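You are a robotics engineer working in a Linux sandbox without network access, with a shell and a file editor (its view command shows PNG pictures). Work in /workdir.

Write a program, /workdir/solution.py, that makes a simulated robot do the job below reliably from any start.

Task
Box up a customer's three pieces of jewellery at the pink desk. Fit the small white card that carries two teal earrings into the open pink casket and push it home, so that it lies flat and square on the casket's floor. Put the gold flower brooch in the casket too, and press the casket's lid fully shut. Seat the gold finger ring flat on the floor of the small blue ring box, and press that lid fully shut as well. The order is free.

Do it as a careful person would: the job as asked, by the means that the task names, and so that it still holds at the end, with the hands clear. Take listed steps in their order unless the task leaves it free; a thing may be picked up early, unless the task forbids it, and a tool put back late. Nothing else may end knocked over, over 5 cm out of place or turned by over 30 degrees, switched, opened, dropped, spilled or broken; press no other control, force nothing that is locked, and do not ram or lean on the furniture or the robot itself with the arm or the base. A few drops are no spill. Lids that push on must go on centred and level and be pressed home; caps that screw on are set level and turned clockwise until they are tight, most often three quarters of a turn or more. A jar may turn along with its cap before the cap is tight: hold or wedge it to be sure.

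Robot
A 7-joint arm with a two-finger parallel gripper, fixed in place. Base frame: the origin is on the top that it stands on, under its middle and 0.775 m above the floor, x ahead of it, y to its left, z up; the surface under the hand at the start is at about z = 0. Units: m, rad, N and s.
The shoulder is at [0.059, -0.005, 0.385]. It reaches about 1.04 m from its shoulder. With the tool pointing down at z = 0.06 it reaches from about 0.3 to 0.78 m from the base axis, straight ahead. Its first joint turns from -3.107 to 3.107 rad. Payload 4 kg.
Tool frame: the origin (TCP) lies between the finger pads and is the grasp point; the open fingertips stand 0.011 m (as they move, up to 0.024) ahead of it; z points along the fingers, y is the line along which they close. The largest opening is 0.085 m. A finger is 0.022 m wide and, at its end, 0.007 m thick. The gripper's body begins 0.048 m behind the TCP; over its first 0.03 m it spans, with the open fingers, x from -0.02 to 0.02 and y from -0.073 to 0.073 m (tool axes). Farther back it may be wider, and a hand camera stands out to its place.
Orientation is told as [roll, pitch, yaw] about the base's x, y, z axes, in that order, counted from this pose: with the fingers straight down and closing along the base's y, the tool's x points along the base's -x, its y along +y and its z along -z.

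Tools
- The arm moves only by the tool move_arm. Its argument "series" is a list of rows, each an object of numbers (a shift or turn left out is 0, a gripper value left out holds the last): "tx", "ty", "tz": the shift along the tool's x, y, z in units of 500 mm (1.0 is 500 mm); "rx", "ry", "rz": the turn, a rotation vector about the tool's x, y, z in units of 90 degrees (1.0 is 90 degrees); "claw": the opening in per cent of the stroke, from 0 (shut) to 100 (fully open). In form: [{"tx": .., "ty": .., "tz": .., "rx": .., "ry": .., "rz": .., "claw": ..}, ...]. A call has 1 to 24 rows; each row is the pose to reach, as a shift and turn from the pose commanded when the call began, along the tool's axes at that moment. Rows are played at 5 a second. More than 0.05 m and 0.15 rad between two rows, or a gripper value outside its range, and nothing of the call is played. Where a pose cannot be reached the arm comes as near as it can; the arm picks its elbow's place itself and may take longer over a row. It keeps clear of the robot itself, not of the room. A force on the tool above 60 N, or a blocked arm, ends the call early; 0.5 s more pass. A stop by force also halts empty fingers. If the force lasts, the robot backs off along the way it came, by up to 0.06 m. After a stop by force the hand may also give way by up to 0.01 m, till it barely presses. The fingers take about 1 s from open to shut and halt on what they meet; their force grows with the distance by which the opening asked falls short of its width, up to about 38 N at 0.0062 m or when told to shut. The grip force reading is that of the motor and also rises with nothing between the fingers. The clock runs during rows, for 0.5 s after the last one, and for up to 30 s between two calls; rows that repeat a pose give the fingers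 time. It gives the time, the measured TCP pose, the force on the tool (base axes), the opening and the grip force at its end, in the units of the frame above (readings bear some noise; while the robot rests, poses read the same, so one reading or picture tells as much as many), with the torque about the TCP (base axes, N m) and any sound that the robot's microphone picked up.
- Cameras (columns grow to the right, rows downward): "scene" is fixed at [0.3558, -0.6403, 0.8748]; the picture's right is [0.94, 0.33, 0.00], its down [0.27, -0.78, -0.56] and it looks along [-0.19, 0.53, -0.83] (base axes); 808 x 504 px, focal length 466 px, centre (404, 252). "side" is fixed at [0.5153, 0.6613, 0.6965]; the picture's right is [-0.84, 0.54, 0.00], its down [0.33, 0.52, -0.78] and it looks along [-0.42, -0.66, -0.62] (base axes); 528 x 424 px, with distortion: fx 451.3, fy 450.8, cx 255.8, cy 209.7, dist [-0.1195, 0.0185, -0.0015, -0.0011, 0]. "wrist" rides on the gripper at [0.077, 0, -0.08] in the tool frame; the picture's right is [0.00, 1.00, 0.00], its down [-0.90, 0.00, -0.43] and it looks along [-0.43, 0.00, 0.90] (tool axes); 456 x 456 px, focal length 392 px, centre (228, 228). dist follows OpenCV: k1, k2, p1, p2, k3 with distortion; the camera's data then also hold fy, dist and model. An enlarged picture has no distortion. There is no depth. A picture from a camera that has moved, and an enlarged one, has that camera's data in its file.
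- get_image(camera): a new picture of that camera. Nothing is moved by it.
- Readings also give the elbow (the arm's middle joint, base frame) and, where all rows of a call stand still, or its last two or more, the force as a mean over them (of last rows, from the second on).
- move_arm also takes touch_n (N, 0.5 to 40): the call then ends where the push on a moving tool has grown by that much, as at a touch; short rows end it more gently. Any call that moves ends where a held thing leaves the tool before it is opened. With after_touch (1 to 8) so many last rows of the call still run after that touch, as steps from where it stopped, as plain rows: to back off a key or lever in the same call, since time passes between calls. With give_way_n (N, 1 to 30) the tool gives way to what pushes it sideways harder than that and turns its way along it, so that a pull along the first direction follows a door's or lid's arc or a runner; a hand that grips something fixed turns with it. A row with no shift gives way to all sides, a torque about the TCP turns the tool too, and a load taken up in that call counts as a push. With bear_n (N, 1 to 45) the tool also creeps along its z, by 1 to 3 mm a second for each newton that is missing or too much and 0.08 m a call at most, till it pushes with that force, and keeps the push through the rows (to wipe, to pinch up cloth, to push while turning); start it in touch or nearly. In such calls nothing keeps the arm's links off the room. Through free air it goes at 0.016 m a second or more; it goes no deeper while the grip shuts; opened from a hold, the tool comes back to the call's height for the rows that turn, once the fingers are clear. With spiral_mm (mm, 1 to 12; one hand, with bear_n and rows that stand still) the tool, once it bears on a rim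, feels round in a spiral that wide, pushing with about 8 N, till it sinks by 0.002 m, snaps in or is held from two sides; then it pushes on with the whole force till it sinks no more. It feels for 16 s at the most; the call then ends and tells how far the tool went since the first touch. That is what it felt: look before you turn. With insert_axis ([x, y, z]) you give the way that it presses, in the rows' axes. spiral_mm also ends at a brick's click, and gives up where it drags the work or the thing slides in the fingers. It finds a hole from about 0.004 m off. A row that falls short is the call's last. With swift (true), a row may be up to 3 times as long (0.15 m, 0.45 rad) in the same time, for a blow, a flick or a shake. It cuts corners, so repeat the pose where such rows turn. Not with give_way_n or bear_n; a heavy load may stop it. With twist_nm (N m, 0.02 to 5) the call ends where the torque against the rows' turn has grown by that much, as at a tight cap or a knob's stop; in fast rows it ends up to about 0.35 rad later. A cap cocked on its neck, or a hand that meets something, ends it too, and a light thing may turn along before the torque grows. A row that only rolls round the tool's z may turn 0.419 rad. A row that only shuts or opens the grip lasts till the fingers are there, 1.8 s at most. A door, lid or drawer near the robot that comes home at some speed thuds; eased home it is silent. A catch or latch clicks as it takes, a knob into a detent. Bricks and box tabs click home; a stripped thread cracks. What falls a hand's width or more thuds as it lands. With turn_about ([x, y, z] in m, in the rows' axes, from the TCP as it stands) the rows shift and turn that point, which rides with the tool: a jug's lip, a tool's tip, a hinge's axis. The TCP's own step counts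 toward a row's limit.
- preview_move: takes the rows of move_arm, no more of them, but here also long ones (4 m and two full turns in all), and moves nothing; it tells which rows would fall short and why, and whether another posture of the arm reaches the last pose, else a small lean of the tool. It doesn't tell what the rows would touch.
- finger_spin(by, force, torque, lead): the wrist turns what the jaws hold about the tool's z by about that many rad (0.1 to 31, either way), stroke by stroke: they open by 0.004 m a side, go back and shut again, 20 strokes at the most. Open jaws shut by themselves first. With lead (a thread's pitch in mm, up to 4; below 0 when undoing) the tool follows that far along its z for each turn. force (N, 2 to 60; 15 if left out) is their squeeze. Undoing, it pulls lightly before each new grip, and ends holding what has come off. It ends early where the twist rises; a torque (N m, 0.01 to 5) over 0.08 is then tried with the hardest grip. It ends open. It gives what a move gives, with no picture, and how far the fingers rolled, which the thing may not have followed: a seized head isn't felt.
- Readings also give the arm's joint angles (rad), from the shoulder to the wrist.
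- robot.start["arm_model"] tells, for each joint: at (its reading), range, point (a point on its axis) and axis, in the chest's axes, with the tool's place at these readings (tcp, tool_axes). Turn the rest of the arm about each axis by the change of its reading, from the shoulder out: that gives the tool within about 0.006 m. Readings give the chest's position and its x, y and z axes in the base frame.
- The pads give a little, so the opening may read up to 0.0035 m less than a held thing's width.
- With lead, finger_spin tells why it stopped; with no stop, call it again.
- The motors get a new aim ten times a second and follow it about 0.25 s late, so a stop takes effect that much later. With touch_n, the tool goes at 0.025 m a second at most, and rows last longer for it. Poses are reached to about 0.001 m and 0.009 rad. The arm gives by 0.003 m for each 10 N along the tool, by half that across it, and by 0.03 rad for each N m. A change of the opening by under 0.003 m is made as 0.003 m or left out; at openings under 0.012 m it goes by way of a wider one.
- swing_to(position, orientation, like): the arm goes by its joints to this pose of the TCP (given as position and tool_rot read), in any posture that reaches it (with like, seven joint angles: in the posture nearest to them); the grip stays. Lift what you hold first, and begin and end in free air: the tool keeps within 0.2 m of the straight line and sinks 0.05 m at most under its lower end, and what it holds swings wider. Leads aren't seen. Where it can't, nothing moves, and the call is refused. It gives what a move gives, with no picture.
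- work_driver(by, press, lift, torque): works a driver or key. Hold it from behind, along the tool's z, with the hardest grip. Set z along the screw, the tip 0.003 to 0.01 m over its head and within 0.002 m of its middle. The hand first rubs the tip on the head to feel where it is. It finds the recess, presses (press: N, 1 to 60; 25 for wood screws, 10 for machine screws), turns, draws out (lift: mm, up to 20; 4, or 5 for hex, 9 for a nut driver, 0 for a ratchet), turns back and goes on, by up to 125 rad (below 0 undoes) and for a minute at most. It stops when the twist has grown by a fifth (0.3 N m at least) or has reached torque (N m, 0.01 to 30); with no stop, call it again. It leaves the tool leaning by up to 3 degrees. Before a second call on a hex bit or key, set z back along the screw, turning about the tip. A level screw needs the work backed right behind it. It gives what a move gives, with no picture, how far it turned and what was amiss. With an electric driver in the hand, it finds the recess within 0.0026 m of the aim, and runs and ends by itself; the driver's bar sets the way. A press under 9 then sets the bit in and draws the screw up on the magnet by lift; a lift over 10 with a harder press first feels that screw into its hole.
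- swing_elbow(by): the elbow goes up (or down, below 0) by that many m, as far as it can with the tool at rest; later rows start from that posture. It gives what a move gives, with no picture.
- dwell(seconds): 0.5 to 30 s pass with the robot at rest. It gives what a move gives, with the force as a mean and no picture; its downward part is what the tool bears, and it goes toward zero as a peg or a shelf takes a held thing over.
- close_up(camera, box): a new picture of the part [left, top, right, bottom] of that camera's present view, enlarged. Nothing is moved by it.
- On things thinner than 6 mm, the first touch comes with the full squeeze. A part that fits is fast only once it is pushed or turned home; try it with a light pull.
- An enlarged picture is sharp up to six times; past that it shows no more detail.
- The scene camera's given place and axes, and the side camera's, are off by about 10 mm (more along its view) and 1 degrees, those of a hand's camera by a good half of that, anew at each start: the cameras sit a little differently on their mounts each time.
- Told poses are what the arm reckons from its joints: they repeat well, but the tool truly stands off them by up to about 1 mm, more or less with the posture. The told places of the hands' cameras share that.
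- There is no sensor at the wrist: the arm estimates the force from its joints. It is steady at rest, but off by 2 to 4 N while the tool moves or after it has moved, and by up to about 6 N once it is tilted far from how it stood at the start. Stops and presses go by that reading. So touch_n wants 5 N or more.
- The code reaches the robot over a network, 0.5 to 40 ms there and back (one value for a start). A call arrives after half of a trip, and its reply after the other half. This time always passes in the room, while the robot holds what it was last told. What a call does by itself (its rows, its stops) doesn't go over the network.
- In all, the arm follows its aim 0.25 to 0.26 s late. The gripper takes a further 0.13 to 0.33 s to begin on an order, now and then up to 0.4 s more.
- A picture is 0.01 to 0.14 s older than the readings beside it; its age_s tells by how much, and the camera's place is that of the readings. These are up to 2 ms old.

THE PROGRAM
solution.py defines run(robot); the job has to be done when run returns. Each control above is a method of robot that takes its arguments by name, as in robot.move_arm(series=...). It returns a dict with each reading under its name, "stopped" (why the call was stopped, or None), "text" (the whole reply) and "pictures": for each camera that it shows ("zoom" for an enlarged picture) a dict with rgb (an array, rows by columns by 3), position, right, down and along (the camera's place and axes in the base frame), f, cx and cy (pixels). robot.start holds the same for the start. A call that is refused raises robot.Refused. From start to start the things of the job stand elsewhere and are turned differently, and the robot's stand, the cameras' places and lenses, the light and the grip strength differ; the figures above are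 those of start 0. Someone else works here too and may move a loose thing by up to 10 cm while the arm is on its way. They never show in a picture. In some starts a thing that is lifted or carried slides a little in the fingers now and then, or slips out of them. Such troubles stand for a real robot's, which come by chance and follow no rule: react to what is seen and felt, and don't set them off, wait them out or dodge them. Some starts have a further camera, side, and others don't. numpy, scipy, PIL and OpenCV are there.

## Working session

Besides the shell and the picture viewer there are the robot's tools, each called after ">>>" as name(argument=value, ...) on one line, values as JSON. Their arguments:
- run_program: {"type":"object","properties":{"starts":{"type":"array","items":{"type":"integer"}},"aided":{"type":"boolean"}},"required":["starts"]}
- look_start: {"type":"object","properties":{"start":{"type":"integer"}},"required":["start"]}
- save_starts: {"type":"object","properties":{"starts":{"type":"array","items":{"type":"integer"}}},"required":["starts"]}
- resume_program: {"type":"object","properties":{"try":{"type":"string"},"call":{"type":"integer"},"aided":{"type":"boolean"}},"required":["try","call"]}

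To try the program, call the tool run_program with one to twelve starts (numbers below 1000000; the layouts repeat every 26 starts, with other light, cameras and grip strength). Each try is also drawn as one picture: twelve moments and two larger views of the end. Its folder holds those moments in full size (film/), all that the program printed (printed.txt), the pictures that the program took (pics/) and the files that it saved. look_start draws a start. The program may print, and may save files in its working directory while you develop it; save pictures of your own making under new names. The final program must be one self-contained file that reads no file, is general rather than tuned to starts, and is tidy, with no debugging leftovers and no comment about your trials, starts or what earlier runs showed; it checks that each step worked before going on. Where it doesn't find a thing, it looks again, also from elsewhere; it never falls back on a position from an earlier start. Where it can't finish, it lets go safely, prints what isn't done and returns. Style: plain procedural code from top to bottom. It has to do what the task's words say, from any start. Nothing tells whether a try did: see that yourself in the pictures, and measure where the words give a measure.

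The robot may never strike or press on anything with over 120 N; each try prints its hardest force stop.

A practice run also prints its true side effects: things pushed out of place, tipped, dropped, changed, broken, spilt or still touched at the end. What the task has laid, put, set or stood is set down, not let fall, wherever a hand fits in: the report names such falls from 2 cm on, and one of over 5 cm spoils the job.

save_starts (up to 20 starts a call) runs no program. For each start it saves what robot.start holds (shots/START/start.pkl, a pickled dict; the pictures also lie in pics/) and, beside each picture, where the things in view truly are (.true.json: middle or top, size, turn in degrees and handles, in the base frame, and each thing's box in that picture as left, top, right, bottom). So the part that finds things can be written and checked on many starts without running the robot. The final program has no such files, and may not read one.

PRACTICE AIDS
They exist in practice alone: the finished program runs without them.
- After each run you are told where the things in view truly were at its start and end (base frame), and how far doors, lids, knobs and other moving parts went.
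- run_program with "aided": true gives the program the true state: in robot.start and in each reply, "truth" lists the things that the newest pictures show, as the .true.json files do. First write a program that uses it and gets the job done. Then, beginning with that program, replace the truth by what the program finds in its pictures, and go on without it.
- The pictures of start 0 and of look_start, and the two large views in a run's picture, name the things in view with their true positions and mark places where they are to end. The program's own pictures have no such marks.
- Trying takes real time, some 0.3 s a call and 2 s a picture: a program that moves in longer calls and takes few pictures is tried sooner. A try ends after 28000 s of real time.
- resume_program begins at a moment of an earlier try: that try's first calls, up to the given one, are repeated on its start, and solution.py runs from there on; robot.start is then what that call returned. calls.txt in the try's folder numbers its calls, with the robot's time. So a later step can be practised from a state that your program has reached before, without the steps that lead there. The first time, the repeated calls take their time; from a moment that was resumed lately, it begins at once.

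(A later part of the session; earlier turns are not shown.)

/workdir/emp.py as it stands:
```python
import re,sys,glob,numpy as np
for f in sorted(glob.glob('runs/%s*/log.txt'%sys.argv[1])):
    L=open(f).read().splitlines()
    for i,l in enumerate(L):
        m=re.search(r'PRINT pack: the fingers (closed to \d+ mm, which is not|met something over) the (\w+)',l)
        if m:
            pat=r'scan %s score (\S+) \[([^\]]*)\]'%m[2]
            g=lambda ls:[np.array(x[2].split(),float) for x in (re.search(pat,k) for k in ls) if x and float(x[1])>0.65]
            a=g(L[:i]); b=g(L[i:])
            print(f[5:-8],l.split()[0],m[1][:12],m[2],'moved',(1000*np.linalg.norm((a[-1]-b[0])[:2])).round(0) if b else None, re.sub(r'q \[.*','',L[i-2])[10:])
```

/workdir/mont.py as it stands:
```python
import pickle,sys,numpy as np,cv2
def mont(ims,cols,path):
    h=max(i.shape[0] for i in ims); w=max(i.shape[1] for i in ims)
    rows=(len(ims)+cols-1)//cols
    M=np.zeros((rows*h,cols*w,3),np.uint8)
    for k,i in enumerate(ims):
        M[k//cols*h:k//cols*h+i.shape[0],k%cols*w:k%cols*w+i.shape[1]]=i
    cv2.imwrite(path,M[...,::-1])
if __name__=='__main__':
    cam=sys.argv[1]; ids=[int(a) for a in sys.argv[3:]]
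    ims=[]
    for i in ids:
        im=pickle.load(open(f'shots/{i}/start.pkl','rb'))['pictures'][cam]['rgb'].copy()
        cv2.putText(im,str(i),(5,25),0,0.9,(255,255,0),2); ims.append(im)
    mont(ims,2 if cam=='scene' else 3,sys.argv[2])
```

```bash
cd /workdir; cat src/e_find.py src/z_dev.py
```

```text
# ----------------------------------------------------------------------------------- finding

def wide_view(job):
    picture = job.robot.get_image(camera='wrist')['pictures']['wrist']
    return correct(make_view(picture, hand_blocks(job)), job.fix)


def keep_view(job):
    """Take a whole picture, keep it for searching and add it to the map."""
    job.views.append(wide_view(job))
    carve(job, job.views[-1])
    del job.views[:-MAX_VIEWS]


def close_view(job, points):
    """An enlarged picture of the part of the wrist camera's view that holds these points."""
    first = job.views[0]
    lens = Record(eye=job.tcp + job.tool @ LENS, axes=job.tool @ LENS_AXES, focal=first.focal, centre=first.centre)
    pixels = project(correct(lens, job.fix), points)
    limit = min(first.rgb.shape[:2])
    size = int(np.clip(np.ptp(pixels, axis=0).max(), limit / 5, limit))
    left, top = np.clip((pixels.min(0) + pixels.max(0) - size) / 2, 0, limit - size).astype(int).tolist()
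    picture = job.robot.close_up(camera='wrist', box=[left, top, left + size, top + size])['pictures']['zoom']
    return correct(make_view(picture, hand_blocks(job)), job.fix)


def survey(job):
    """Look over the desk, in two rings round the arm, for as far as the desk goes."""
    start = posture(job.tcp, job.tool)
    start[2] = max(start[2], 0.33)
    straight(job, *tool_pose(start))
    set_fingers(job, 0.07)
    twist = 0.6 if job.views else 0.0
    spots = [(np.array([radius, azimuth, height, twist, np.sin(pitch), 0]),
              ARM_AXIS + seen * np.array([np.cos(azimuth), np.sin(azimuth)]), around)
             for radius, height, pitch, seen, around in ((0.25, 0.31, 0.26, 0.28, 0.12), (0.33, 0.34, 0.44, 0.50, 0.06))
             for azimuth in MAX_AZIMUTH - 0.02 - np.radians(np.arange(0, 260, 32))]
    near = list(range(len(spots) // 2))
    while near:
        index = min(near, key=lambda k: abs(spots[k][0] - posture(job.tcp, job.tool))[[0, 1, 0]].sum())
        travel(job, *tool_pose(spots.pop(index)[0]))
        job.views.append(wide_view(job))
        job.tint = np.median([desk_tint(view) for view in job.views], 0)
        carve(job, job.views[-1])
        near = [k for k, (_, seen, around) in enumerate(spots)
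                if max(bare_share(job, seen, 0.06), bare_share(job, seen, around)) > 0.12]
    job.fix = calibrate(job.views, job.opening)
    for view in job.views:
        correct(view, job.fix)
    recarve(job)
    update_heights(job)


def look_at(job, target, distance, aim):
    """Bring the camera as nearly over a point as it can be, with the point aim off the tool's axis."""
    heading, pitch, roll = lattice(np.radians(np.arange(0, 360, 15)), aim + np.radians([-30, -20, -10, 0, 10, 20]),
                                   np.radians([-25, -12, 0, 12, 25])).T
    tools = attitude(heading, pitch, roll)
    rays = tools @ [-np.sin(aim), 0, np.cos(aim)]
    eyes = target - distance * rays
    blocked = hidden(target + 0.03 * UP, eyes, solids(job)[:len(STAND)])
    costs = 8 * (1 + rays[:, 2]) + 0.5 * roll ** 2 + 3 * blocked
    for eye in job.looked_from:
        costs += ramp(np.linalg.norm(eyes - eye, axis=1), 0.1, 0.0)
    tcps = eyes - tools @ LENS
    cost, index = choose(job, tools, tcps[:, None], costs, hand_shape(job.opening, job.held))
    if cost > 8:
        return False
    travel(job, tcps[index], tools[index])
    job.looked_from.append(eyes[index])
    keep_view(job)
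    return True


def extent(name, pose, base, slack):
    """Points that bound a thing and the slack round it."""
    if name in PIECES:
        return circle(max(PIECES[name].half) * 1.3 + slack, base, 8) + [*pose[:2], 0]
    box = BOXES[name]
    reach = max(box.half) + slack
    return np.vstack([circle(1.3 * reach, 0, 8), circle(reach, box.rim + 2 * box.half[0], 8)]) + [*pose[:2], 0]


def confirm(job, name, pose, base):
    """Look closely for a thing near a pose from where the camera is, and note where it lies."""
    slack = 0.045 if name == 'casket' else 0.02
    view = close_view(job, extent(name, pose, base, slack))
    cell = 0.0004 if name in PIECES and PIECES[name].round else 0.001
    score, pose = scan(view, name, pose, slack, base, cell)[0]
    if name in BOXES:
        guesses = [(pose, 0.0)] if score >= 0.65 else []
        guesses += [(job.last_seen[name][1], 0.03)] if name in job.last_seen else []
        score = 0.0
        for guess, favour in guesses:
            fitted, crisp = fit_edges(view, name, guess, view.blocks + box_solids(name, guess, LID_OPEN))
            if crisp + favour - 0.03 > score:
                score, pose = crisp + favour - 0.03, fitted
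    elif floor_under(job, pose) != base:
        base = floor_under(job, pose)
        score, pose = scan(view, name, pose, slack / 2, base, cell)[0]
    if score < 0.65:
        return False
    if name == 'card':
        pose = fit_edges(view, name, pose, view.blocks + solids(job), base)[0]
    job.poses[name] = pose
    job.last_seen[name] = base, pose
    update_heights(job)
    return True


def sightings(job, name):
    """Where the kept views may show a thing, on the desk or in an open box: (score, base, pose)."""
    found = []
    for view in job.views:
        if name not in view.peaks:
            ahead = view.axes[:, 2] / min(view.axes[2, 2], -0.5)
            peaks = scan(view, name, view.eye - ahead * view.eye[2], 0.7 * view.eye[2])
            view.peaks[name] = [(score, 0.0, pose) for score, pose in peaks]
            for box in open_boxes(job) if name in PIECES else []:
                score, pose = scan(view, name, job.poses[box], max(BOXES[box].half), BOXES[box].floor)[0]
                if inside(job, box, pose):
                    view.peaks[name].append((score + 0.2, BOXES[box].floor, pose))
        found += view.peaks[name]
    radius = 1.3 * max((BOXES.get(name) or PIECES[name]).half) + 0.015
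    return [(score * (1 if base else ramp(bare_share(job, pose, radius), 0.0, 0.4)), base, pose)
            for score, base, pose in found
            if job.desk[cells_of(circle(0.04, 0) + pose)].any() and np.linalg.norm(pose[:2] - ARM_AXIS) < 0.68]


def find(job, name):
    """Find a thing: try where it was last, then its likeliest sightings, then look from elsewhere."""
    job.poses.pop(name, None)
    job.veiled.discard(name)
    job.looked_from = []
    last = job.last_seen.get(name)
    origin = last[1][:2] if last else job.tcp[:2]
    places = [place for place in lattice(*[np.arange(-0.72, 0.73, 0.12)] * 2)
              if np.linalg.norm(place - ARM_AXIS) < 0.52 and bare_share(job, place, 0.05) > 0.3]
    places.sort(key=lambda place: np.linalg.norm(place - origin))
    places = [job.poses[box][:2] for box in open_boxes(job) if not last] + places
    rejected = []
    for _ in range(30):
        leads = [(2.0, *last)] if last and not rejected else sightings(job, name)
        leads = [lead for lead in leads if lead[0] > 0.35 and sum(
            np.linalg.norm(lead[2][:2] - spot) < 0.015 for spot in rejected) < (2 if lead[0] > 0.7 else 1)]
        if leads:
            _, base, pose = max(leads, key=lambda lead: lead[0])
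            distance, aim = (0.36, 0.16) if job.held else (0.33, 0.26)
            if look_at(job, np.r_[pose[:2], base], distance, aim) and confirm(job, name, pose, base):
                return
            rejected.append(pose[:2])
        elif places:
            look_at(job, np.r_[places.pop(0), 0], 0.36, 0.3)
        else:
            break
    raise Trouble(f'the {name} was not found')


def follow_box(job, name):
    """Settle a box's pose on its edges as the camera sees them now; tells whether they were there."""
    pose = job.poses[name]
    view = close_view(job, placed(outline(name)[0] * [1.3, 1.3, 1], pose))
    fitted, crisp = fit_edges(view, name, pose, view.blocks + solids(job))
    if crisp < 0.5 or np.linalg.norm(fitted[:2] - pose[:2]) > 0.006:
        return False
    job.poses[name] = fitted
    job.last_seen[name] = 0.0, fitted
    return True


def refresh(job, name):
    """Measure a thing again from where the camera is; if it can't be seen there, find it.

    A thing that then turns out not to have moved is only veiled from here, and keeps its pose.
    """
    base, pose = job.last_seen[name]
    seen = confirm(job, name, pose, base) if name in PIECES else follow_box(job, name)
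    if not seen and name not in job.veiled:
        keep_view(job)
        find(job, name)
        if np.linalg.norm(job.poses[name][:2] - pose[:2]) < 0.005:
            job.veiled.add(name)


def refresh_held_card(job):
    """Measure how the card sits in the fingers."""
    base, pose = held_pose(job)
    view = wide_view(job)
    fitted, crisp = fit_edges(view, 'card', pose, view.blocks[:-1], base, (0.003, 0.003, 0.08))
    if crisp > 0.8:
        job.held.offset[:2] += (fitted - pose)[:2] @ turn('z', pose[2] - job.held.turned)[:2, :2]
        job.held.turned += fitted[2] - pose[2]




# ======================= dev logging =======================
import pickle, time as _time
np.set_printoptions(precision=4, suppress=True, linewidth=200)
_D = Record(n=0, truth={}, t=0, calls=0, job=None, t0=_time.time(), log=open('log.txt', 'w'))
_N = {'ring': 'finger ring', 'brooch': 'flower brooch', 'card': 'drop earring card', 'casket': 'pink trinket casket', 'ring box': 'blue ring box'}
def _log(*a):
    print('%3d %5.1f' % (_D.calls, _D.t), *a, file=_D.log, flush=True)
_print = print
def print(*a, **k):
    if 'file' in k: return _print(*a, **k)
    _print('[%d]' % _D.calls, *a); _log('PRINT', *a)
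def _true(name):
    t = _D.truth.get(_N[name])
    if t: 
        c = t.get('centre', t.get('top')); return np.array([c[0], c[1], np.radians(t['yaw'] + 90)]), c[2], t.get('tilt')
def _err(name, pose):
    t = _true(name)
    return '' if t is None or pose is None else 'err %s z%.3f' % (np.r_[(pose - t[0])[:2] * 1000, np.degrees(wrap(pose[2] - t[0][2]))].round(1), t[1])
class _Robot:
    def __init__(self, r): self.r = r; self.start = r.start; self.Refused = r.Refused
    def __getattr__(self, k):
        def f(**kw):
            rep = getattr(self.r, k)(**kw); _D.calls += 1; _D.t = rep.get('time', _D.t)
            for t in rep.get('truth') or []: _D.truth[t['name']] = t
            if k in ('get_image', 'close_up'):
                j = _D.job; pic = dict(list(rep['pictures'].values())[0])
                pickle.dump(dict(pic=pic, kind=k, truth=rep.get('truth'), **{a: getattr(j, a, None) for a in ('fix', 'tcp', 'tool', 'opening', 'poses', 'lids', 'last_seen', 'tint')}, held=j.held and vars(j.held), blocks=hand_blocks(j)), open('v%03d.pkl' % _D.calls, 'wb'))
            elif k == 'preview_move':
                _log('  preview', rep['text'][:150].replace('\n', ' '))
            else:
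                _log('   ', k[:4], len(kw.get('series', [])), {a: b for a, b in kw.items() if a != 'series'} or '', np.array(rep['position']), 'w', rep['gripper_width'], 'F', np.array(rep['ft_force']).round(1), 'q', np.array(rep['joint angles']).round(2), (rep['stopped'] or '')[:70], rep.get('sound', ''))
            return rep
        return f
def _wrap(name, after):
    f = globals()[name]
    def g(*a, **k):
        r = f(*a, **k); after(r, *a, **k); return r
    g.__name__ = name; globals()[name] = g
def _enter(name):
    f = globals()[name]
    def g(job, *a, **k):
        _D.job = job; _log('>>', name, *[x for x in a if isinstance(x, str)]); return f(job, *a, **k)
    g.__name__ = name; globals()[name] = g
def _scan(r, view, name, centre, reach, base=0.0, cell=0.002):
    if cell < 0.002: _log('  scan', name, 'score %.2f' % r[0][0], r[0][1], _err(name, r[0][1]))
_wrap('scan', _scan)
_wrap('fit_edges', lambda r, view, name, pose, *a, **k: _log('  edges', name, 'crisp %.2f' % r[1], 'moved', np.r_[(r[0] - pose)[:2] * 1000, np.degrees(r[0][2] - pose[2])].round(1), _err(name, r[0])))
_wrap('calibrate', lambda r, *a: _log('  fix', r))
def _choose(r, job, tools, routes, costs, shape, without=None):
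    import sys
    if sys._getframe(2).f_code.co_name == 'pick': return
    if r[1] is None: return _log('  choose none')
    T = tools[r[1]]; q = posture(routes[r[1], -1], T)
    _log('  choose %.2f own %.2f' % (r[0], costs[r[1]]), 'crowd', crowding(job, routes[r[1]], T[None], shape, without=without).round(2), 'head %.0f pitch %.0f roll %.0f' % tuple(np.degrees([np.arctan2(T[1, 1], T[0, 1]) + np.pi / 2, np.arctan2(T[2, 0], -T[2, 2]), np.arcsin(-T[2, 1])])), 'r %.3f az %.0f tw %.0f' % (q[0], np.degrees(q[1]), np.degrees(q[3])))
_wrap('choose', _choose)
for _n in ('survey', 'find', 'pick', 'place', 'lies_well', 'nudge_brooch', 'shove', 'unwind', 'shut', 'back_off', 'put_back', 'withdraw'): _enter(_n)
_run = run
def run(robot):
    for t in robot.start.get('truth') or []: _D.truth[t['name']] = t
    try: _run(_Robot(robot))
    finally:
        j = _D.job
        pickle.dump({a: getattr(j, a, None) for a in ('carved', 'desk', 'heights', 'poses', 'last_seen', 'fix', 'tint')}, open('map.pkl', 'wb'))
        _log('real %.0fs' % (_time.time() - _D.t0))
```

```bash
cd /workdir; cat src/f_job.py
```

```text
# ----------------------------------------------------------------------------------- the job

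def grasps(job, name):
    """Ways of taking a piece: the tools, the TCPs as the fingers close, and the angles."""
    piece = PIECES[name]
    base, pose = job.last_seen[name]
    headings = np.radians(np.arange(0, 360, 10)) if piece.round else pose[2] + np.array([0, np.pi])
    angles = lattice(headings, PITCHES, [0] if piece.round else np.radians([-5, -2.5, 0, 2.5, 5]))
    tools = attitude(*angles.T)
    pinch = np.zeros((len(tools), 3))
    pinch[:, 0] = -0.007 * np.clip(angles[:, 1] / 0.3, -1, 1)
    pinch[:, 2] = fingertip(piece.grip) - 0.003
    tcps = placed(np.array([[piece.hold, 0, 0]]), pose) - np.einsum('nij,nj->ni', tools, pinch)
    tcps[:, 2] = base + piece.gap + lowest(tools, piece.grip)
    return tools, tcps, angles


def hold_of(job, name, tcp, tool):
    """How a piece sits in the fingers when they take it at this pose."""
    base, pose = job.last_seen[name]
    heading = np.arctan2(tool[1, 0], tool[0, 0])
    offset = (np.r_[pose[:2], base] - tcp) @ turn('z', heading) * [1, 0, 1]
    turned = 0.0 if PIECES[name].round else wrap(pose[2] - heading)
    return Record(name=name, offset=offset, lean=turn('z', -heading) @ tool, turned=turned)


def far_end(job):
    """The sign of the casket's y at the end that is farther from the arm."""
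    pose = job.poses['casket']
    return np.sign((pose[:2] - ARM_AXIS) @ turn('z', pose[2])[:2, 1]) or 1.0


def placings(job, held):
    """Ways of lowering the piece in the fingers onto the floor of its box."""
    piece = PIECES[held.name]
    box, pose = BOXES[piece.box], job.poses[piece.box]
    if held.name == 'card':
        headings, shifts = np.array([0, np.pi]) - wrap(2 * held.turned) / 2, [CARD_SHIFT]
    elif held.name == 'brooch':
        headings, shifts = np.radians(np.arange(0, 360, 10)), [-0.008, -0.002, 0.004]
    else:
        headings, shifts = np.radians(np.arange(0, 360, 45)), [0.0]
    heading, roll, shift = lattice(pose[2] + headings, np.radians([-2.5, 0, 2.5]), shifts).T
    tools = turn('z', heading) @ turn('x', roll) @ held.lean
    spots = np.c_[0 * shift, shift * (far_end(job) if piece.box == 'casket' else 0), 0 * shift + box.floor]
    offset = held.offset * [piece.box == 'casket', 1, 1]
    tcps = placed(spots, pose) - tools @ (offset @ held.lean)
    costs = 100 * roll ** 2 + 0.3 * (1 + np.cos(heading - pose[2]))
    back = HOVER * np.tan(max(np.arcsin(held.lean[2, 0]) - 0.1, 0)) * turn('z', heading)[:, :, 0]
    return tools, np.stack([tcps + HOVER * UP - back, tcps + HOVER * UP, tcps], 1), costs


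def pick(job, name):
    """Take a piece from where it lies, in a way that also lets it be laid into its box."""
    piece = PIECES[name]
    base = job.last_seen[name][0]
    opening = piece.grip + BOX_PLAY if base else piece.opening
    tools, tcps, angles = grasps(job, name)
    twists = posture(tcps, tools)[:, 3]
    later = np.full(len(tools), np.inf)
    for pitch in PITCHES:
        k = np.argmin(abs(angles[:, 1] - pitch) + abs(angles[:, 2]))
        held = hold_of(job, name, tcps[k], tools[k])
        ways = placings(job, held)
        cost, best = choose(job, *ways, hand_shape(piece.grip + RELEASE, held))
        if best is not None:
            roll = abs(twists - posture(ways[1][best, -1], ways[0][best])[3])
            later = np.where(angles[:, 1] == pitch, cost + 0.12 * roll, later)

    def options():
        tools, tcps, angles = grasps(job, name)
        hovers = tcps - HOVER * tools[:, :, 2]
        rim = circle(max(piece.half), job.last_seen[name][0] + 0.004, 8) + [*job.poses[name][:2], 0]
        unseen = hidden(rim, (hovers + tools @ LENS)[:, None], solids(job)).mean(1)
        costs = 3 * angles[:, 1] ** 2 + 150 * angles[:, 2] ** 2 + 3 * unseen + later
        return tools, np.stack([hovers, tcps], 1), costs

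    (hover, tcp), tool = line_up(job, options, opening, lambda: refresh(job, name))
    reach = lowest(tool, piece.grip) - lowest(tool, job.opening) + piece.gap - 0.001 * (name == 'card')
    contact = tcp - reach * UP
    if not feel(job, contact - 0.008 * tool[:, 2], tool, 0.005, 8):
        straight(job, contact - 0.004 * UP, tool, 0.001, touch_n=6)
    if job.tcp[2] > contact[2] + 0.003:
        raise Trouble(f'the fingers met something over the {name}')
    tcp[2] = np.clip(job.tcp[2], contact[2] - 0.0015, contact[2] + 0.001) + reach
    straight(job, tcp, tool)
    set_fingers(job, 0.0)
    if abs(job.opening - piece.grip) > 0.14 * piece.grip:
        width = job.opening
        set_fingers(job, opening)
        del job.poses[name]
        raise Trouble(f'the fingers closed to {1000 * width:.0f} mm, which is not the {name}')
    job.held = hold_of(job, name, job.tcp, tool)
    job.taken_at = job.tcp, job.tool
    del job.poses[name]
    job.veiled.discard(name)
    job.laid.discard(name)
    for view in job.views:
        view.peaks[name] = []
    if straight(job, hover, tool, 0.01):
        raise Trouble(f'the {name} could not be lifted')


def let_go(job):
    """Open the fingers just enough to leave the piece where it stands, and rise from it."""
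    name, grip = job.held.name, job.opening
    base, pose = held_pose(job)
    job.last_seen[name] = max(base, 0.0), pose
    job.held = None
    set_fingers(job, min(grip + RELEASE, PIECES[name].grip + BOX_PLAY))
    if job.opening < grip + 0.001:
        set_fingers(job, grip + 0.003)
    straight(job, job.tcp + HOVER * UP, job.tool, 0.008)


def place(job, name):
    """Lower the piece in the fingers onto the floor of its box, push it home and let go."""
    piece = PIECES[name]
    box = BOXES[piece.box]

    def look():
        if name == 'card':
            refresh_held_card(job)
        refresh(job, piece.box)

    (_, hover, tcp), tool = line_up(job, lambda: placings(job, job.held), job.opening + RELEASE, look)
    if np.linalg.norm(hover - job.tcp) > 0.003:
        straight(job, hover, tool)
    if not feel(job, tcp + 0.006 * UP, tool, 0.004, 7):
        straight(job, tcp - 0.005 * UP, tool, 0.001, touch_n=6)
    if job.tcp[2] > tcp[2] + 0.0065:
        raise Trouble(f'the {name} did not reach the floor of the {piece.box}')
    if name == 'card':
        inward = turn('z', job.poses['casket'][2])[:, 1] * far_end(job) * (CARD_HOME - CARD_SHIFT)
        straight(job, job.tcp + 0.002 * UP, tool)
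        straight(job, job.tcp + inward, tool, 0.002)
    if piece.push:
        straight(job, job.tcp - 0.012 * UP, tool, 0.001, touch_n=piece.push)
    let_go(job)
    job.last_seen[name] = box.floor, job.last_seen[name][1]
    job.laid.add(name)


def lies_well(job, name):
    """Look whether a piece lies on the floor of its box; the card must be square and off the brooch."""
    piece = PIECES[name]
    refresh(job, name)
    base, pose = job.last_seen[name]
    if base != BOXES[piece.box].floor:
        return False
    refresh(job, piece.box)
    if name == 'card':
        askew = abs(wrap(2 * (pose[2] - job.poses[piece.box][2]))) / 2
        apart = np.linalg.norm(np.maximum(abs(relative(job.poses.get('brooch', pose + 1), pose)) - piece.half, 0))
        if askew > np.radians(3) or apart < PIECES['brooch'].half[0] - 0.008:
            return False
    return inside(job, piece.box, pose, min(piece.half) - 0.004)


def shove(job, name, stroke, look, beyond=0.0):
    """Lower the shut fingers to a box's floor and push along the stroke, which is in the box's frame."""
    def options():
        pose = job.poses[name]
        ends = placed(np.c_[stroke(), [0, 0]], pose)
        way = (ends[1] - ends[0]) / np.linalg.norm(ends[1] - ends[0])
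        heading, pitch, roll = lattice(pose[2] + np.radians([0, 90, 180, 270]), *[np.radians(np.arange(-15, 16, 5))] * 2).T
        tools = attitude(heading, pitch, roll)
        first, last = ends[:, None] + shut_fingers(tools, way) + (BOXES[name].floor + 0.002) * UP
        costs = 3 * (pitch ** 2 + roll ** 2) + 0.3 * (1 + np.cos(heading - pose[2]))
        return tools, np.stack([first + HOVER * UP, first, last, last + HOVER * UP], 1), costs

    (_, first, last, _), tool = line_up(job, options, 0.0, look)
    way = (last - first) / np.linalg.norm(last - first)
    if not feel(job, first, tool, 0.004, 7):
        feel(job, last + beyond * way, tool, 0.003, 8)
        straight(job, job.tcp - 0.003 * way, tool)
    straight(job, job.tcp + HOVER * UP, tool, 0.01)


def nudge_brooch(job):
    """Slide the brooch to the near end of the casket, to make room for the card."""
    box, radius = BOXES['casket'], PIECES['brooch'].half[0]
    goal = WALL + radius + 0.0015 - box.half[1]

    def brooch_at():
        return relative(job.poses['brooch'], job.poses['casket']) * [1, far_end(job)]

    def stroke():
        x, y = brooch_at()
        return np.array([[x, y + radius + 0.007], [x, goal + radius]]) * [1, far_end(job)]

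    for _ in range(3):
        if brooch_at()[1] < goal + 0.005:
            return
        shove(job, 'casket', stroke, lambda: (refresh(job, 'brooch'), refresh(job, 'casket')))
        expected = placed(np.array([[brooch_at()[0], far_end(job) * goal, 0]]), job.poses['casket'])[0]
        job.last_seen['brooch'] = box.floor, expected
        if not lies_well(job, 'brooch'):
            raise Trouble('the brooch is not in the casket')
    raise Trouble('the brooch would not slide aside')


def free_ring(job):
    """If the ring lies close behind the lid of its box, slide the empty box a little away from it."""
    x, y = relative(job.poses['ring'], job.poses['ring box'])
    inner = BOXES['ring box'].half[0] - WALL
    if inner < x < 0.075 and abs(y) < 0.055 and not job.box_slid:
        shove(job, 'ring box', lambda: [[-PAD_HALF, 0], [-inner, 0]], lambda: refresh(job, 'ring box'), BOX_SLIDE)
        job.box_slid = True
        pose = job.poses['ring box']
        job.last_seen['ring box'] = 0.0, np.r_[placed(np.array([[-BOX_SLIDE, 0, 0]]), pose)[0, :2], pose[2]]
        find(job, 'ring box')
        find(job, 'ring')


def pack(job, name):
    """Put a piece into its box, unless it lies well there already, and check the outcome."""
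    piece = PIECES[name]
    if job.held and len(job.tried) > 1:
        put_back(job)
    if piece.box not in job.poses or job.tried:
        find(job, piece.box)
    if not job.held:
        if name not in job.poses:
            find(job, name)
        if name == 'ring':
            free_ring(job)
        may_stay = job.last_seen[name][0] and (name != 'card' or name in job.laid)
        if not (may_stay and lies_well(job, name)):
            pick(job, name)
    if job.held:
        place(job, name)
        if not lies_well(job, name):
            raise Trouble(f'the {name} does not lie well in the {piece.box}')
    if name == 'brooch':
        nudge_brooch(job)


def shut(job, name):
    """Swing a lid over with the shut fingers, press it home and check its height."""
    box = BOXES[name]
    if name not in job.poses:
        find(job, name)

    def options():
        pose = job.poses[name]
        heading, pitch, roll = lattice(pose[2] + np.radians([0, 90, 150, 165, 180, 195, 210, 270]),
                                       *[np.radians(np.arange(-15, 16, 5))] * 2).T
        tools = attitude(heading, pitch, roll)
        hinge, lid_axes = lid_frame(box, np.linspace(LID_OPEN, 0.15, 9))
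        arc = hinge + lid_axes @ [-1.5 * box.half[0], 0, box.lid]
        behind = arc[0] + [0.015, 0, 0]
        way = placed(np.vstack([behind + [0, 0, HOVER], behind, arc]), pose)
        backward = turn('z', pose[2])[:, 0]
        costs = 5 * (pitch ** 2 + roll ** 2) + 0.5 * (1 + np.cos(heading - pose[2])) + 3 * ramp(backward @ tools[:, :, 2].T, 0, 0.3)
        return tools, way + shut_fingers(tools, -backward)[:, None], costs

    route, tool = line_up(job, options, 0.0, lambda: refresh(job, name), without=name)
    if feel(job, route[1], tool, 0.005, 7):
        raise Trouble(f'the fingers met something behind the lid of the {name}')
    arc = np.vstack([np.linspace(a, b, 4)[1:] for a, b in zip(route[1:], route[2:])])
    for tcps in (arc[:12], arc[12:]):
        play(job, tcps, np.array([tool] * len(tcps)), touch_n=12)
    top = box.rim + 0.001 + box.lid
    for force in LID_PUSHES:
        pressed = straight(job, np.r_[route[-1, :2], top + lowest(tool, 0) - 0.015], tool, 0.001, touch_n=force)
        if pressed and -0.005 < job.tcp[2] - lowest(job.tool, 0) - top < 0.0012:
            job.lids[name] = 0.0
            break
    straight(job, job.tcp + HOVER * UP, tool, 0.01)
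    if job.lids[name]:
        raise Trouble(f'the lid of the {name} is not shut')


def back_off(job):
    """After trouble, draw the hand up out of whatever it is near, and unwind the arm if it is twisted."""
    if job.tcp[2] < 0.12:
        straight(job, job.tcp + 0.02 * UP, job.tool, 0.005, touch_n=15)
        straight(job, job.tcp - 0.05 * job.tool[:, 2], job.tool, 0.01, touch_n=15)
    if abs(job.joints[4]) > 2.0:
        unwind(job)


def put_back(job):
    """Set the piece in the fingers down where it was taken from."""
    tcp, tool = job.taken_at
    travel(job, tcp + HOVER * UP, tool)
    feel(job, tcp - 0.003 * UP, tool, 0.003)
    let_go(job)


def attempt(job, step, *names, tries=8):
    """Carry out a step, afresh and in another way after each trouble; tells whether it was done."""
    job.tried = []
    for _ in range(tries):
        job.chosen = None
        job.veiled.clear()
        try:
            step(job, *names)
            return True
        except Trouble as trouble:
            print(f'{step.__name__}: {trouble}')
            if job.chosen is not None:
                job.tried.append(job.chosen)
        try:
            back_off(job)
        except Trouble as trouble:
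            print(f'{step.__name__}: {trouble}')
    return False


def withdraw(job):
    start = posture(job.tcp, job.tool)
    start[2] = max(start[2], 0.28)
    travel(job, *tool_pose(start))


def run(robot):
    job = Record(robot=robot, fix=np.zeros(6), views=[], poses={}, last_seen={}, held=None, looked_from=[],
                 veiled=set(), laid=set(), box_slid=False, lids={name: LID_OPEN for name in BOXES}, heights=[])
    note(job, robot.start)
    recarve(job)
    if not attempt(job, survey, tries=2):
        print('Not done: the desk could not be surveyed, so nothing was packed.')
        return
    for name in BOXES:
        attempt(job, find, name, tries=1)
    recarve(job)
    for name in PIECES:
        attempt(job, find, name, tries=1)
    undone = []
    for box in BOXES:
        missing = []
        for name in (name for name in PIECES if PIECES[name].box == box):
            if not attempt(job, pack, name):
                missing.append(f'the {name} is not packed')
                if job.held:
                    attempt(job, put_back, tries=2)
        if missing or not attempt(job, shut, box, tries=2):
            undone += missing + [f'the {box} is not shut']
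    attempt(job, withdraw, tries=2)
    print('Not done: ' + '; '.join(undone) + '.' if undone else 'All three pieces are packed and both lids are shut.')
```

```bash
cd /workdir; cat lg.sh; ls; python3 emp.py 023; ./lg.sh 023_start20 125 200 a | cut -c1-210 | head -130
```

```text
#!/bin/bash
# lg.sh run_start from to [all]
f=/workdir/runs/$1/log.txt
awk -v a=$2 -v b=$3 '$1>=a && $1<=b' $f | sed -e 's/ q \[[^]]*\]//' -e 's/stopped in row \([0-9]*\): the force on the tool changed.*/TOUCH\1/' -e "s/{'touch_n': \([0-9]*\)}/t\1/" -e 's/  */ /g' | if [ -z "$4" ]; then grep -v ' move \| dwel '; else cat; fi | cut -c1-200
base.py
build.sh
cal0.py
cal1.py
cal2.py
cal3.py
cf.py
ck.py
core.py
e1.py
e2.py
e3.py
e4.py
e5.py
ed.py
ef.py
emp.py
ev.py
fe.py
fg.py
hs.py
lay.py
lg.sh
log.txt
mm.py
mont.py
mp.py
or1.py
ov.py
pics
plan.py
qs.py
rb.py
runs
rz.py
s2.py
shots
solution.py
src
st.py
start0
summ.py
sv.py
t1.py
t2.py
t3.py
t4.py
t5.py
t6.py
t7.py
t8.py
tv.py
v
023_start18 136 closed to 0  card moved 102.0     move 1  [ 0.2952 -0.4326  0.0262] w 0.0 F [ 2.4 -0.8  4.2] 
023_start20 150 closed to 0  card moved 58.0     move 1  [ 0.3402 -0.519   0.0263] w 0.0 F [ 0.3 -1.2 -1.5] 
023_start22 138 met somethin card moved 2.0     move 12 {'touch_n': 8} [-0.004  -0.1915  0.0375] w 0.0444 F [1.1 0.7 0.6] 
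125 177.9 preview every row is in reach
126 179.1 move 2 [ 0.2857 -0.1056 0.15 ] w 0.0427 F [-1.7 0.6 -0.2] 
127 180.4 move 4 [ 0.3131 -0.1317 0.15 ] w 0.0427 F [-0.5 1.4 0.7] 
128 181.5 move 3 [ 0.3118 -0.1275 0.1169] w 0.0427 F [-0.5 0.7 -0.6] 
129 183.0 move 1 [ 0.3122 -0.1278 0.1169] w 0.0 F [-0.8 0.7 -1.6] 
130 183.0 scan brooch score 0.99 [ 0.2916 -0.1004 0. ] err [ 3.6 -0.4 148. ] z0.029
131 183.0 edges casket crisp 0.71 moved [ 0.4 -0.3 0.1] err [ 2.3 -0.8 0.1] z0.024
132 183.9 move 1 [ 0.3153 -0.1271 0.1169] w 0.0 F [-1.6 0.9 -1.1] 
133 187.8 move 17 t7 [ 0.3152 -0.1264 0.051 ] w 0.0 F [0.7 1.7 0.8] 
134 191.4 move 15 t8 [ 0.2833 -0.0946 0.0519] w 0.0 F [ 0. 0.1 -0.1] 
135 192.1 move 1 [ 0.2855 -0.0971 0.052 ] w 0.0 F [ 1.1 0.6 -1.1] 
136 194.2 move 7 [ 0.2857 -0.0973 0.117 ] w 0.0 F [ 0.5 0.7 -1.3] 
136 194.2 >> lies_well brooch
137 194.2 scan brooch score 1.04 [ 0.2668 -0.0765 0. ] err [ 2.8 -1.5 158. ] z0.029
138 194.2 edges casket crisp 0.69 moved [-0.3 -0.1 -0.1] err [ 2.1 -0.9 -0.1] z0.024
138 194.2 >> pick card
138 194.2 choose 0.41 own 0.29 crowd [0. 0.] head -36 pitch 0 roll -0 r 0.592 az -61 tw 26
139 194.2 preview every row is in reach
140 196.2 move 6 [ 0.2846 -0.1236 0.3248] w 0.0 F [ 0.3 2.2 -2.5] 
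141 199.9 move 15 [ 0.3445 -0.5205 0.3243] w 0.0 F [-0.8 2. -0.1] 
142 203.4 move 15 [ 0.3429 -0.5206 0.0908] w 0.0 F [-0.1 -0.3 0.6] 
143 204.9 move 1 [ 0.343 -0.5204 0.0907] w 0.0444 F [-0.1 -0.4 0.5] 
144 204.9 scan card score 1.07 [ 0.3446 -0.5213 5.6723] err [-0.4 1.7 1. ] z0.005
144 204.9 edges card crisp 0.79 moved [ 1.6 -2.1 -0.9] err [ 1.2 -0.4 0.1] z0.005
145 205.7 move 1 [ 0.3406 -0.519 0.0916] w 0.0444 F [ 0.5 -1.4 -0.3] 
146 208.9 move 13 t8 [ 0.34 -0.5197 0.031 ] w 0.0444 F [ 0.3 -0.8 -1. ] 
147 211.6 move 12 t6 [ 0.3412 -0.5193 0.0243] w 0.0444 F [-0.6 -1.2 0.1] TOUCH11
148 212.3 move 1 [ 0.3402 -0.5189 0.0264] w 0.0444 F [ 0.3 -1.3 -1.5] 
149 213.8 move 1 [ 0.3402 -0.519 0.0263] w 0.0 F [ 0.3 -1.2 -1.5] 
150 215.5 move 1 [ 0.3403 -0.5191 0.0263] w 0.0448 F [ 0.3 -1.3 -1.5] 
150 215.5 PRINT pack: the fingers closed to 0 mm, which is not the card
150 215.5 >> back_off
151 217.1 move 5 t15 [ 0.34 -0.5196 0.0469] w 0.0448 F [ 0.3 -0.7 0.2] 
152 219.6 move 6 t15 [ 0.3402 -0.5189 0.0969] w 0.0448 F [ 1.4 2. -0.5] 
152 219.6 >> find casket
152 219.6 choose 0.08 own 0.00 crowd [0.] head 60 pitch 15 roll -0 r 0.267 az -54 tw 114
153 221.5 move 6 [ 0.3404 -0.5189 0.3102] w 0.0448 F [-0.1 1.1 0.6] 
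154 225.0 move 15 [ 0.2478 -0.1648 0.31 ] w 0.0448 F [ 1.4 -1. 1.5] 
155 226.1 move 3 [ 0.2578 -0.146 0.2331] w 0.0448 F [-1.6 0.6 -0.3] 
157 226.1 scan casket score 1.47 [ 0.2831 -0.0999 0.7854] err [ 0.1 -0.9 0. ] z0.024
157 226.1 edges casket crisp 0.85 moved [-0.1 0.1 0. ] err [-0. -0.8 0. ] z0.024
157 226.1 edges casket crisp 0.85 moved [-2. 0.3 0.1] err [ 0.1 -0.7 -0. ] z0.024
157 226.1 >> find card
157 226.1 choose 0.39 own 0.30 crowd [0.] head -50 pitch 25 roll -11 r 0.358 az -54 tw 6
158 230.4 move 17 [ 0.3137 -0.4145 0.2358] w 0.0448 F [ 0.2 1. -1.1] 
159 231.1 move 1 [ 0.3161 -0.4238 0.215 ] w 0.0448 F [-0.5 0.8 -3. ] 
161 231.1 scan card score 0.12 [ 0.3452 -0.5294 3.927 ] err [ -0.8 -65.4 -99. ] z0.005
161 231.1 choose 0.35 own 0.31 crowd [0.] head -40 pitch 25 roll 11 r 0.391 az -82 tw 40
162 233.1 move 3 [ 0.3055 -0.3909 0.2812] w 0.0448 F [ 0.6 -0.3 -0.3] 
163 234.7 move 5 [ 0.2158 -0.4222 0.2804] w 0.0448 F [-0.2 -1. 0.1] 
164 235.9 move 3 [ 0.2467 -0.4321 0.2138] w 0.0448 F [0.6 2. 0.6] 
166 235.9 scan card score 1.09 [ 0.3468 -0.4631 5.6723] err [0.8 0.9 1. ] z0.005
166 235.9 edges card crisp 0.97 moved [ 0.8 -0.5 -0.7] err [1.6 0.3 0.3] z0.005
166 235.9 >> pick card
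166 235.9 choose 8.36 own 0.45 crowd [1.1 1.24] head 144 pitch -15 roll -0 r 0.467 az -62 tw -153
167 235.9 preview every row is in reach
168 237.1 move 1 [ 0.2434 -0.432 0.2212] w 0.0448 F [ 1.1 0.8 -0.8] 
169 242.4 move 24 [ 0.2954 -0.4295 0.2194] w 0.0448 F [-1.8 -1.9 -0.8] 
170 243.3 move 2 [ 0.3009 -0.4295 0.2202] w 0.0448 F [-0.5 0.2 -0.3] 
171 244.9 swin 0 {'by': 0.3} [ 0.3008 -0.4307 0.2206] w 0.0448 F [0.1 0.5 0.2] 
172 247.4 move 9 [ 0.3291 -0.4496 0.0909] w 0.0448 F [1.1 2.1 0.3] 
173 247.4 scan card score 1.08 [ 0.3466 -0.4657 5.6723] err [ 0.6 -1.7 1. ] z0.005
173 247.4 edges card crisp 0.93 moved [ 0.8 -0.4 -0.8] err [ 1.4 -2. 0.2] z0.005
174 248.2 move 1 [ 0.3283 -0.4518 0.0904] w 0.0448 F [ 0.1 2.9 -0.1] 
175 250.4 move 12 t8 [ 0.3339 -0.4569 0.062 ] w 0.0444 F [-1.6 1.2 0.1] TOUCH8
176 252.1 move 5 t8 [ 0.3345 -0.4569 0.0599] w 0.0444 F [-1. 0.9 -0.2] TOUCH5
177 253.3 move 6 t8 [ 0.3356 -0.4584 0.055 ] w 0.0444 F [-1.8 0.9 -0.3] TOUCH3
178 255.1 move 6 t8 [ 0.3363 -0.4601 0.0512] w 0.0444 F [-2.4 -0.5 3.1] 
179 256.1 move 4 t8 [ 0.3368 -0.4617 0.0473] w 0.0448 F [ 0. 1.1 -0.6] TOUCH3
180 257.7 move 5 t8 [ 0.3377 -0.4622 0.0433] w 0.0444 F [-0.7 0.4 2.4] 
181 258.9 move 3 t8 [ 0.3374 -0.4629 0.039 ] w 0.0444 F [-2.4 0.1 0.3] TOUCH3
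182 260.4 move 5 t8 [ 0.339 -0.4627 0.0378] w 0.0448 F [-5.5 -2.2 4.5] 
183 261.3 move 2 t8 [ 0.3409 -0.4608 0.0331] w 0.0448 F [-3.3 -2.6 5.7] 
184 264.0 move 13 t6 [ 0.3422 -0.4605 0.027 ] w 0.0448 F [-2.3 -1. 1.9] TOUCH11
185 264.8 move 1 [ 0.3409 -0.4608 0.0275] w 0.0444 F [-2.3 -0.6 1.1] 
186 266.1 move 1 [ 0.3434 -0.461 0.0288] w 0.0301 F [-0.2 1.5 2.5] 
187 268.1 move 7 [ 0.3274 -0.4514 0.0899] w 0.0301 F [ 1.2 -0.1 -1.6] 
187 268.1 >> place card
187 268.1 choose 0.05 own 0.00 crowd [0. 0. 0.] head 225 pitch -15 roll -0 r 0.247 az -45 tw -90
188 268.1 preview every row is in reach
189 269.4 move 3 [ 0.3115 -0.4401 0.1653] w 0.0301 F [ 0.4 -1.3 -2.3] 
190 273.2 move 16 [ 0.2836 -0.1259 0.1634] w 0.0301 F [ 2. -0.7 -0.7] 
191 274.3 move 3 [ 0.2926 -0.1165 0.1182] w 0.0301 F [ 0.5 1.3 -0.5] 
192 274.3 edges card crisp 0.75 moved [1. 1.5 0.3] err [2. 1.3 0.6] z0.095
193 274.3 edges casket crisp 0.71 moved [ 1.6 -0.3 -0. ] err [ 1.7 -1. -0. ] z0.024
194 275.2 move 1 [ 0.2939 -0.1184 0.1182] w 0.0301 F [-0.3 0.9 -0.4] 
195 278.8 move 15 t7 [ 0.2942 -0.1186 0.0576] w 0.0301 F [-1.9 -0.1 -0.7] 
196 280.8 move 10 t6 [ 0.2932 -0.1185 0.0527] w 0.0301 F [-0.6 1.1 1.5] TOUCH8
197 281.9 dwel 0 {'seconds': 0.6} [ 0.2932 -0.1187 0.0527] w 0.0301 F [-0.7 0.9 1.3] 
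198 282.6 move 1 [ 0.2936 -0.1175 0.0546] w 0.0301 F [ 0.6 0.9 -0.3] 
199 284.0 move 4 [ 0.2887 -0.1125 0.0543] w 0.0301 F [ 1.4 1.5 -1.2] 
200 286.3 move 12 t15 [ 0.2882 -0.1126 0.0522] w 0.0301 F [0.8 1.3 0.7] TOUCH9
```

```bash
cd /workdir; cat sv.py | head -30; python3 sv.py 3 456 023_start20:165,166,173; ls runs/023_start20 | head -20
```

```text
import sys,pickle,numpy as np,cv2,glob
from mont import mont
# sv.py cols size run:call ...
cols,size=int(sys.argv[1]),int(sys.argv[2]); ims=[]
for a in sys.argv[3:]:
    r,cs=a.split(':'); d=sorted(glob.glob('runs/'+r+'*'))[0]
    for c in cs.split(','):
        im=cv2.resize(np.asarray(pickle.load(open(d+'/v%03d.pkl'%int(c),'rb'))['pic']['rgb']),(size,size),interpolation=cv2.INTER_AREA)
        cv2.putText(im,r+':'+c,(4,16),0,0.5,(255,255,0),1); ims.append(im)
mont(ims,cols,'v/a.png')
calls.txt
film
film.png
log.txt
map.pkl
pics
printed.txt
solution.py
v004.pkl
v007.pkl
v010.pkl
v012.pkl
v014.pkl
v017.pkl
v020.pkl
v022.pkl
v026.pkl
v028.pkl
v030.pkl
v032.pkl
```

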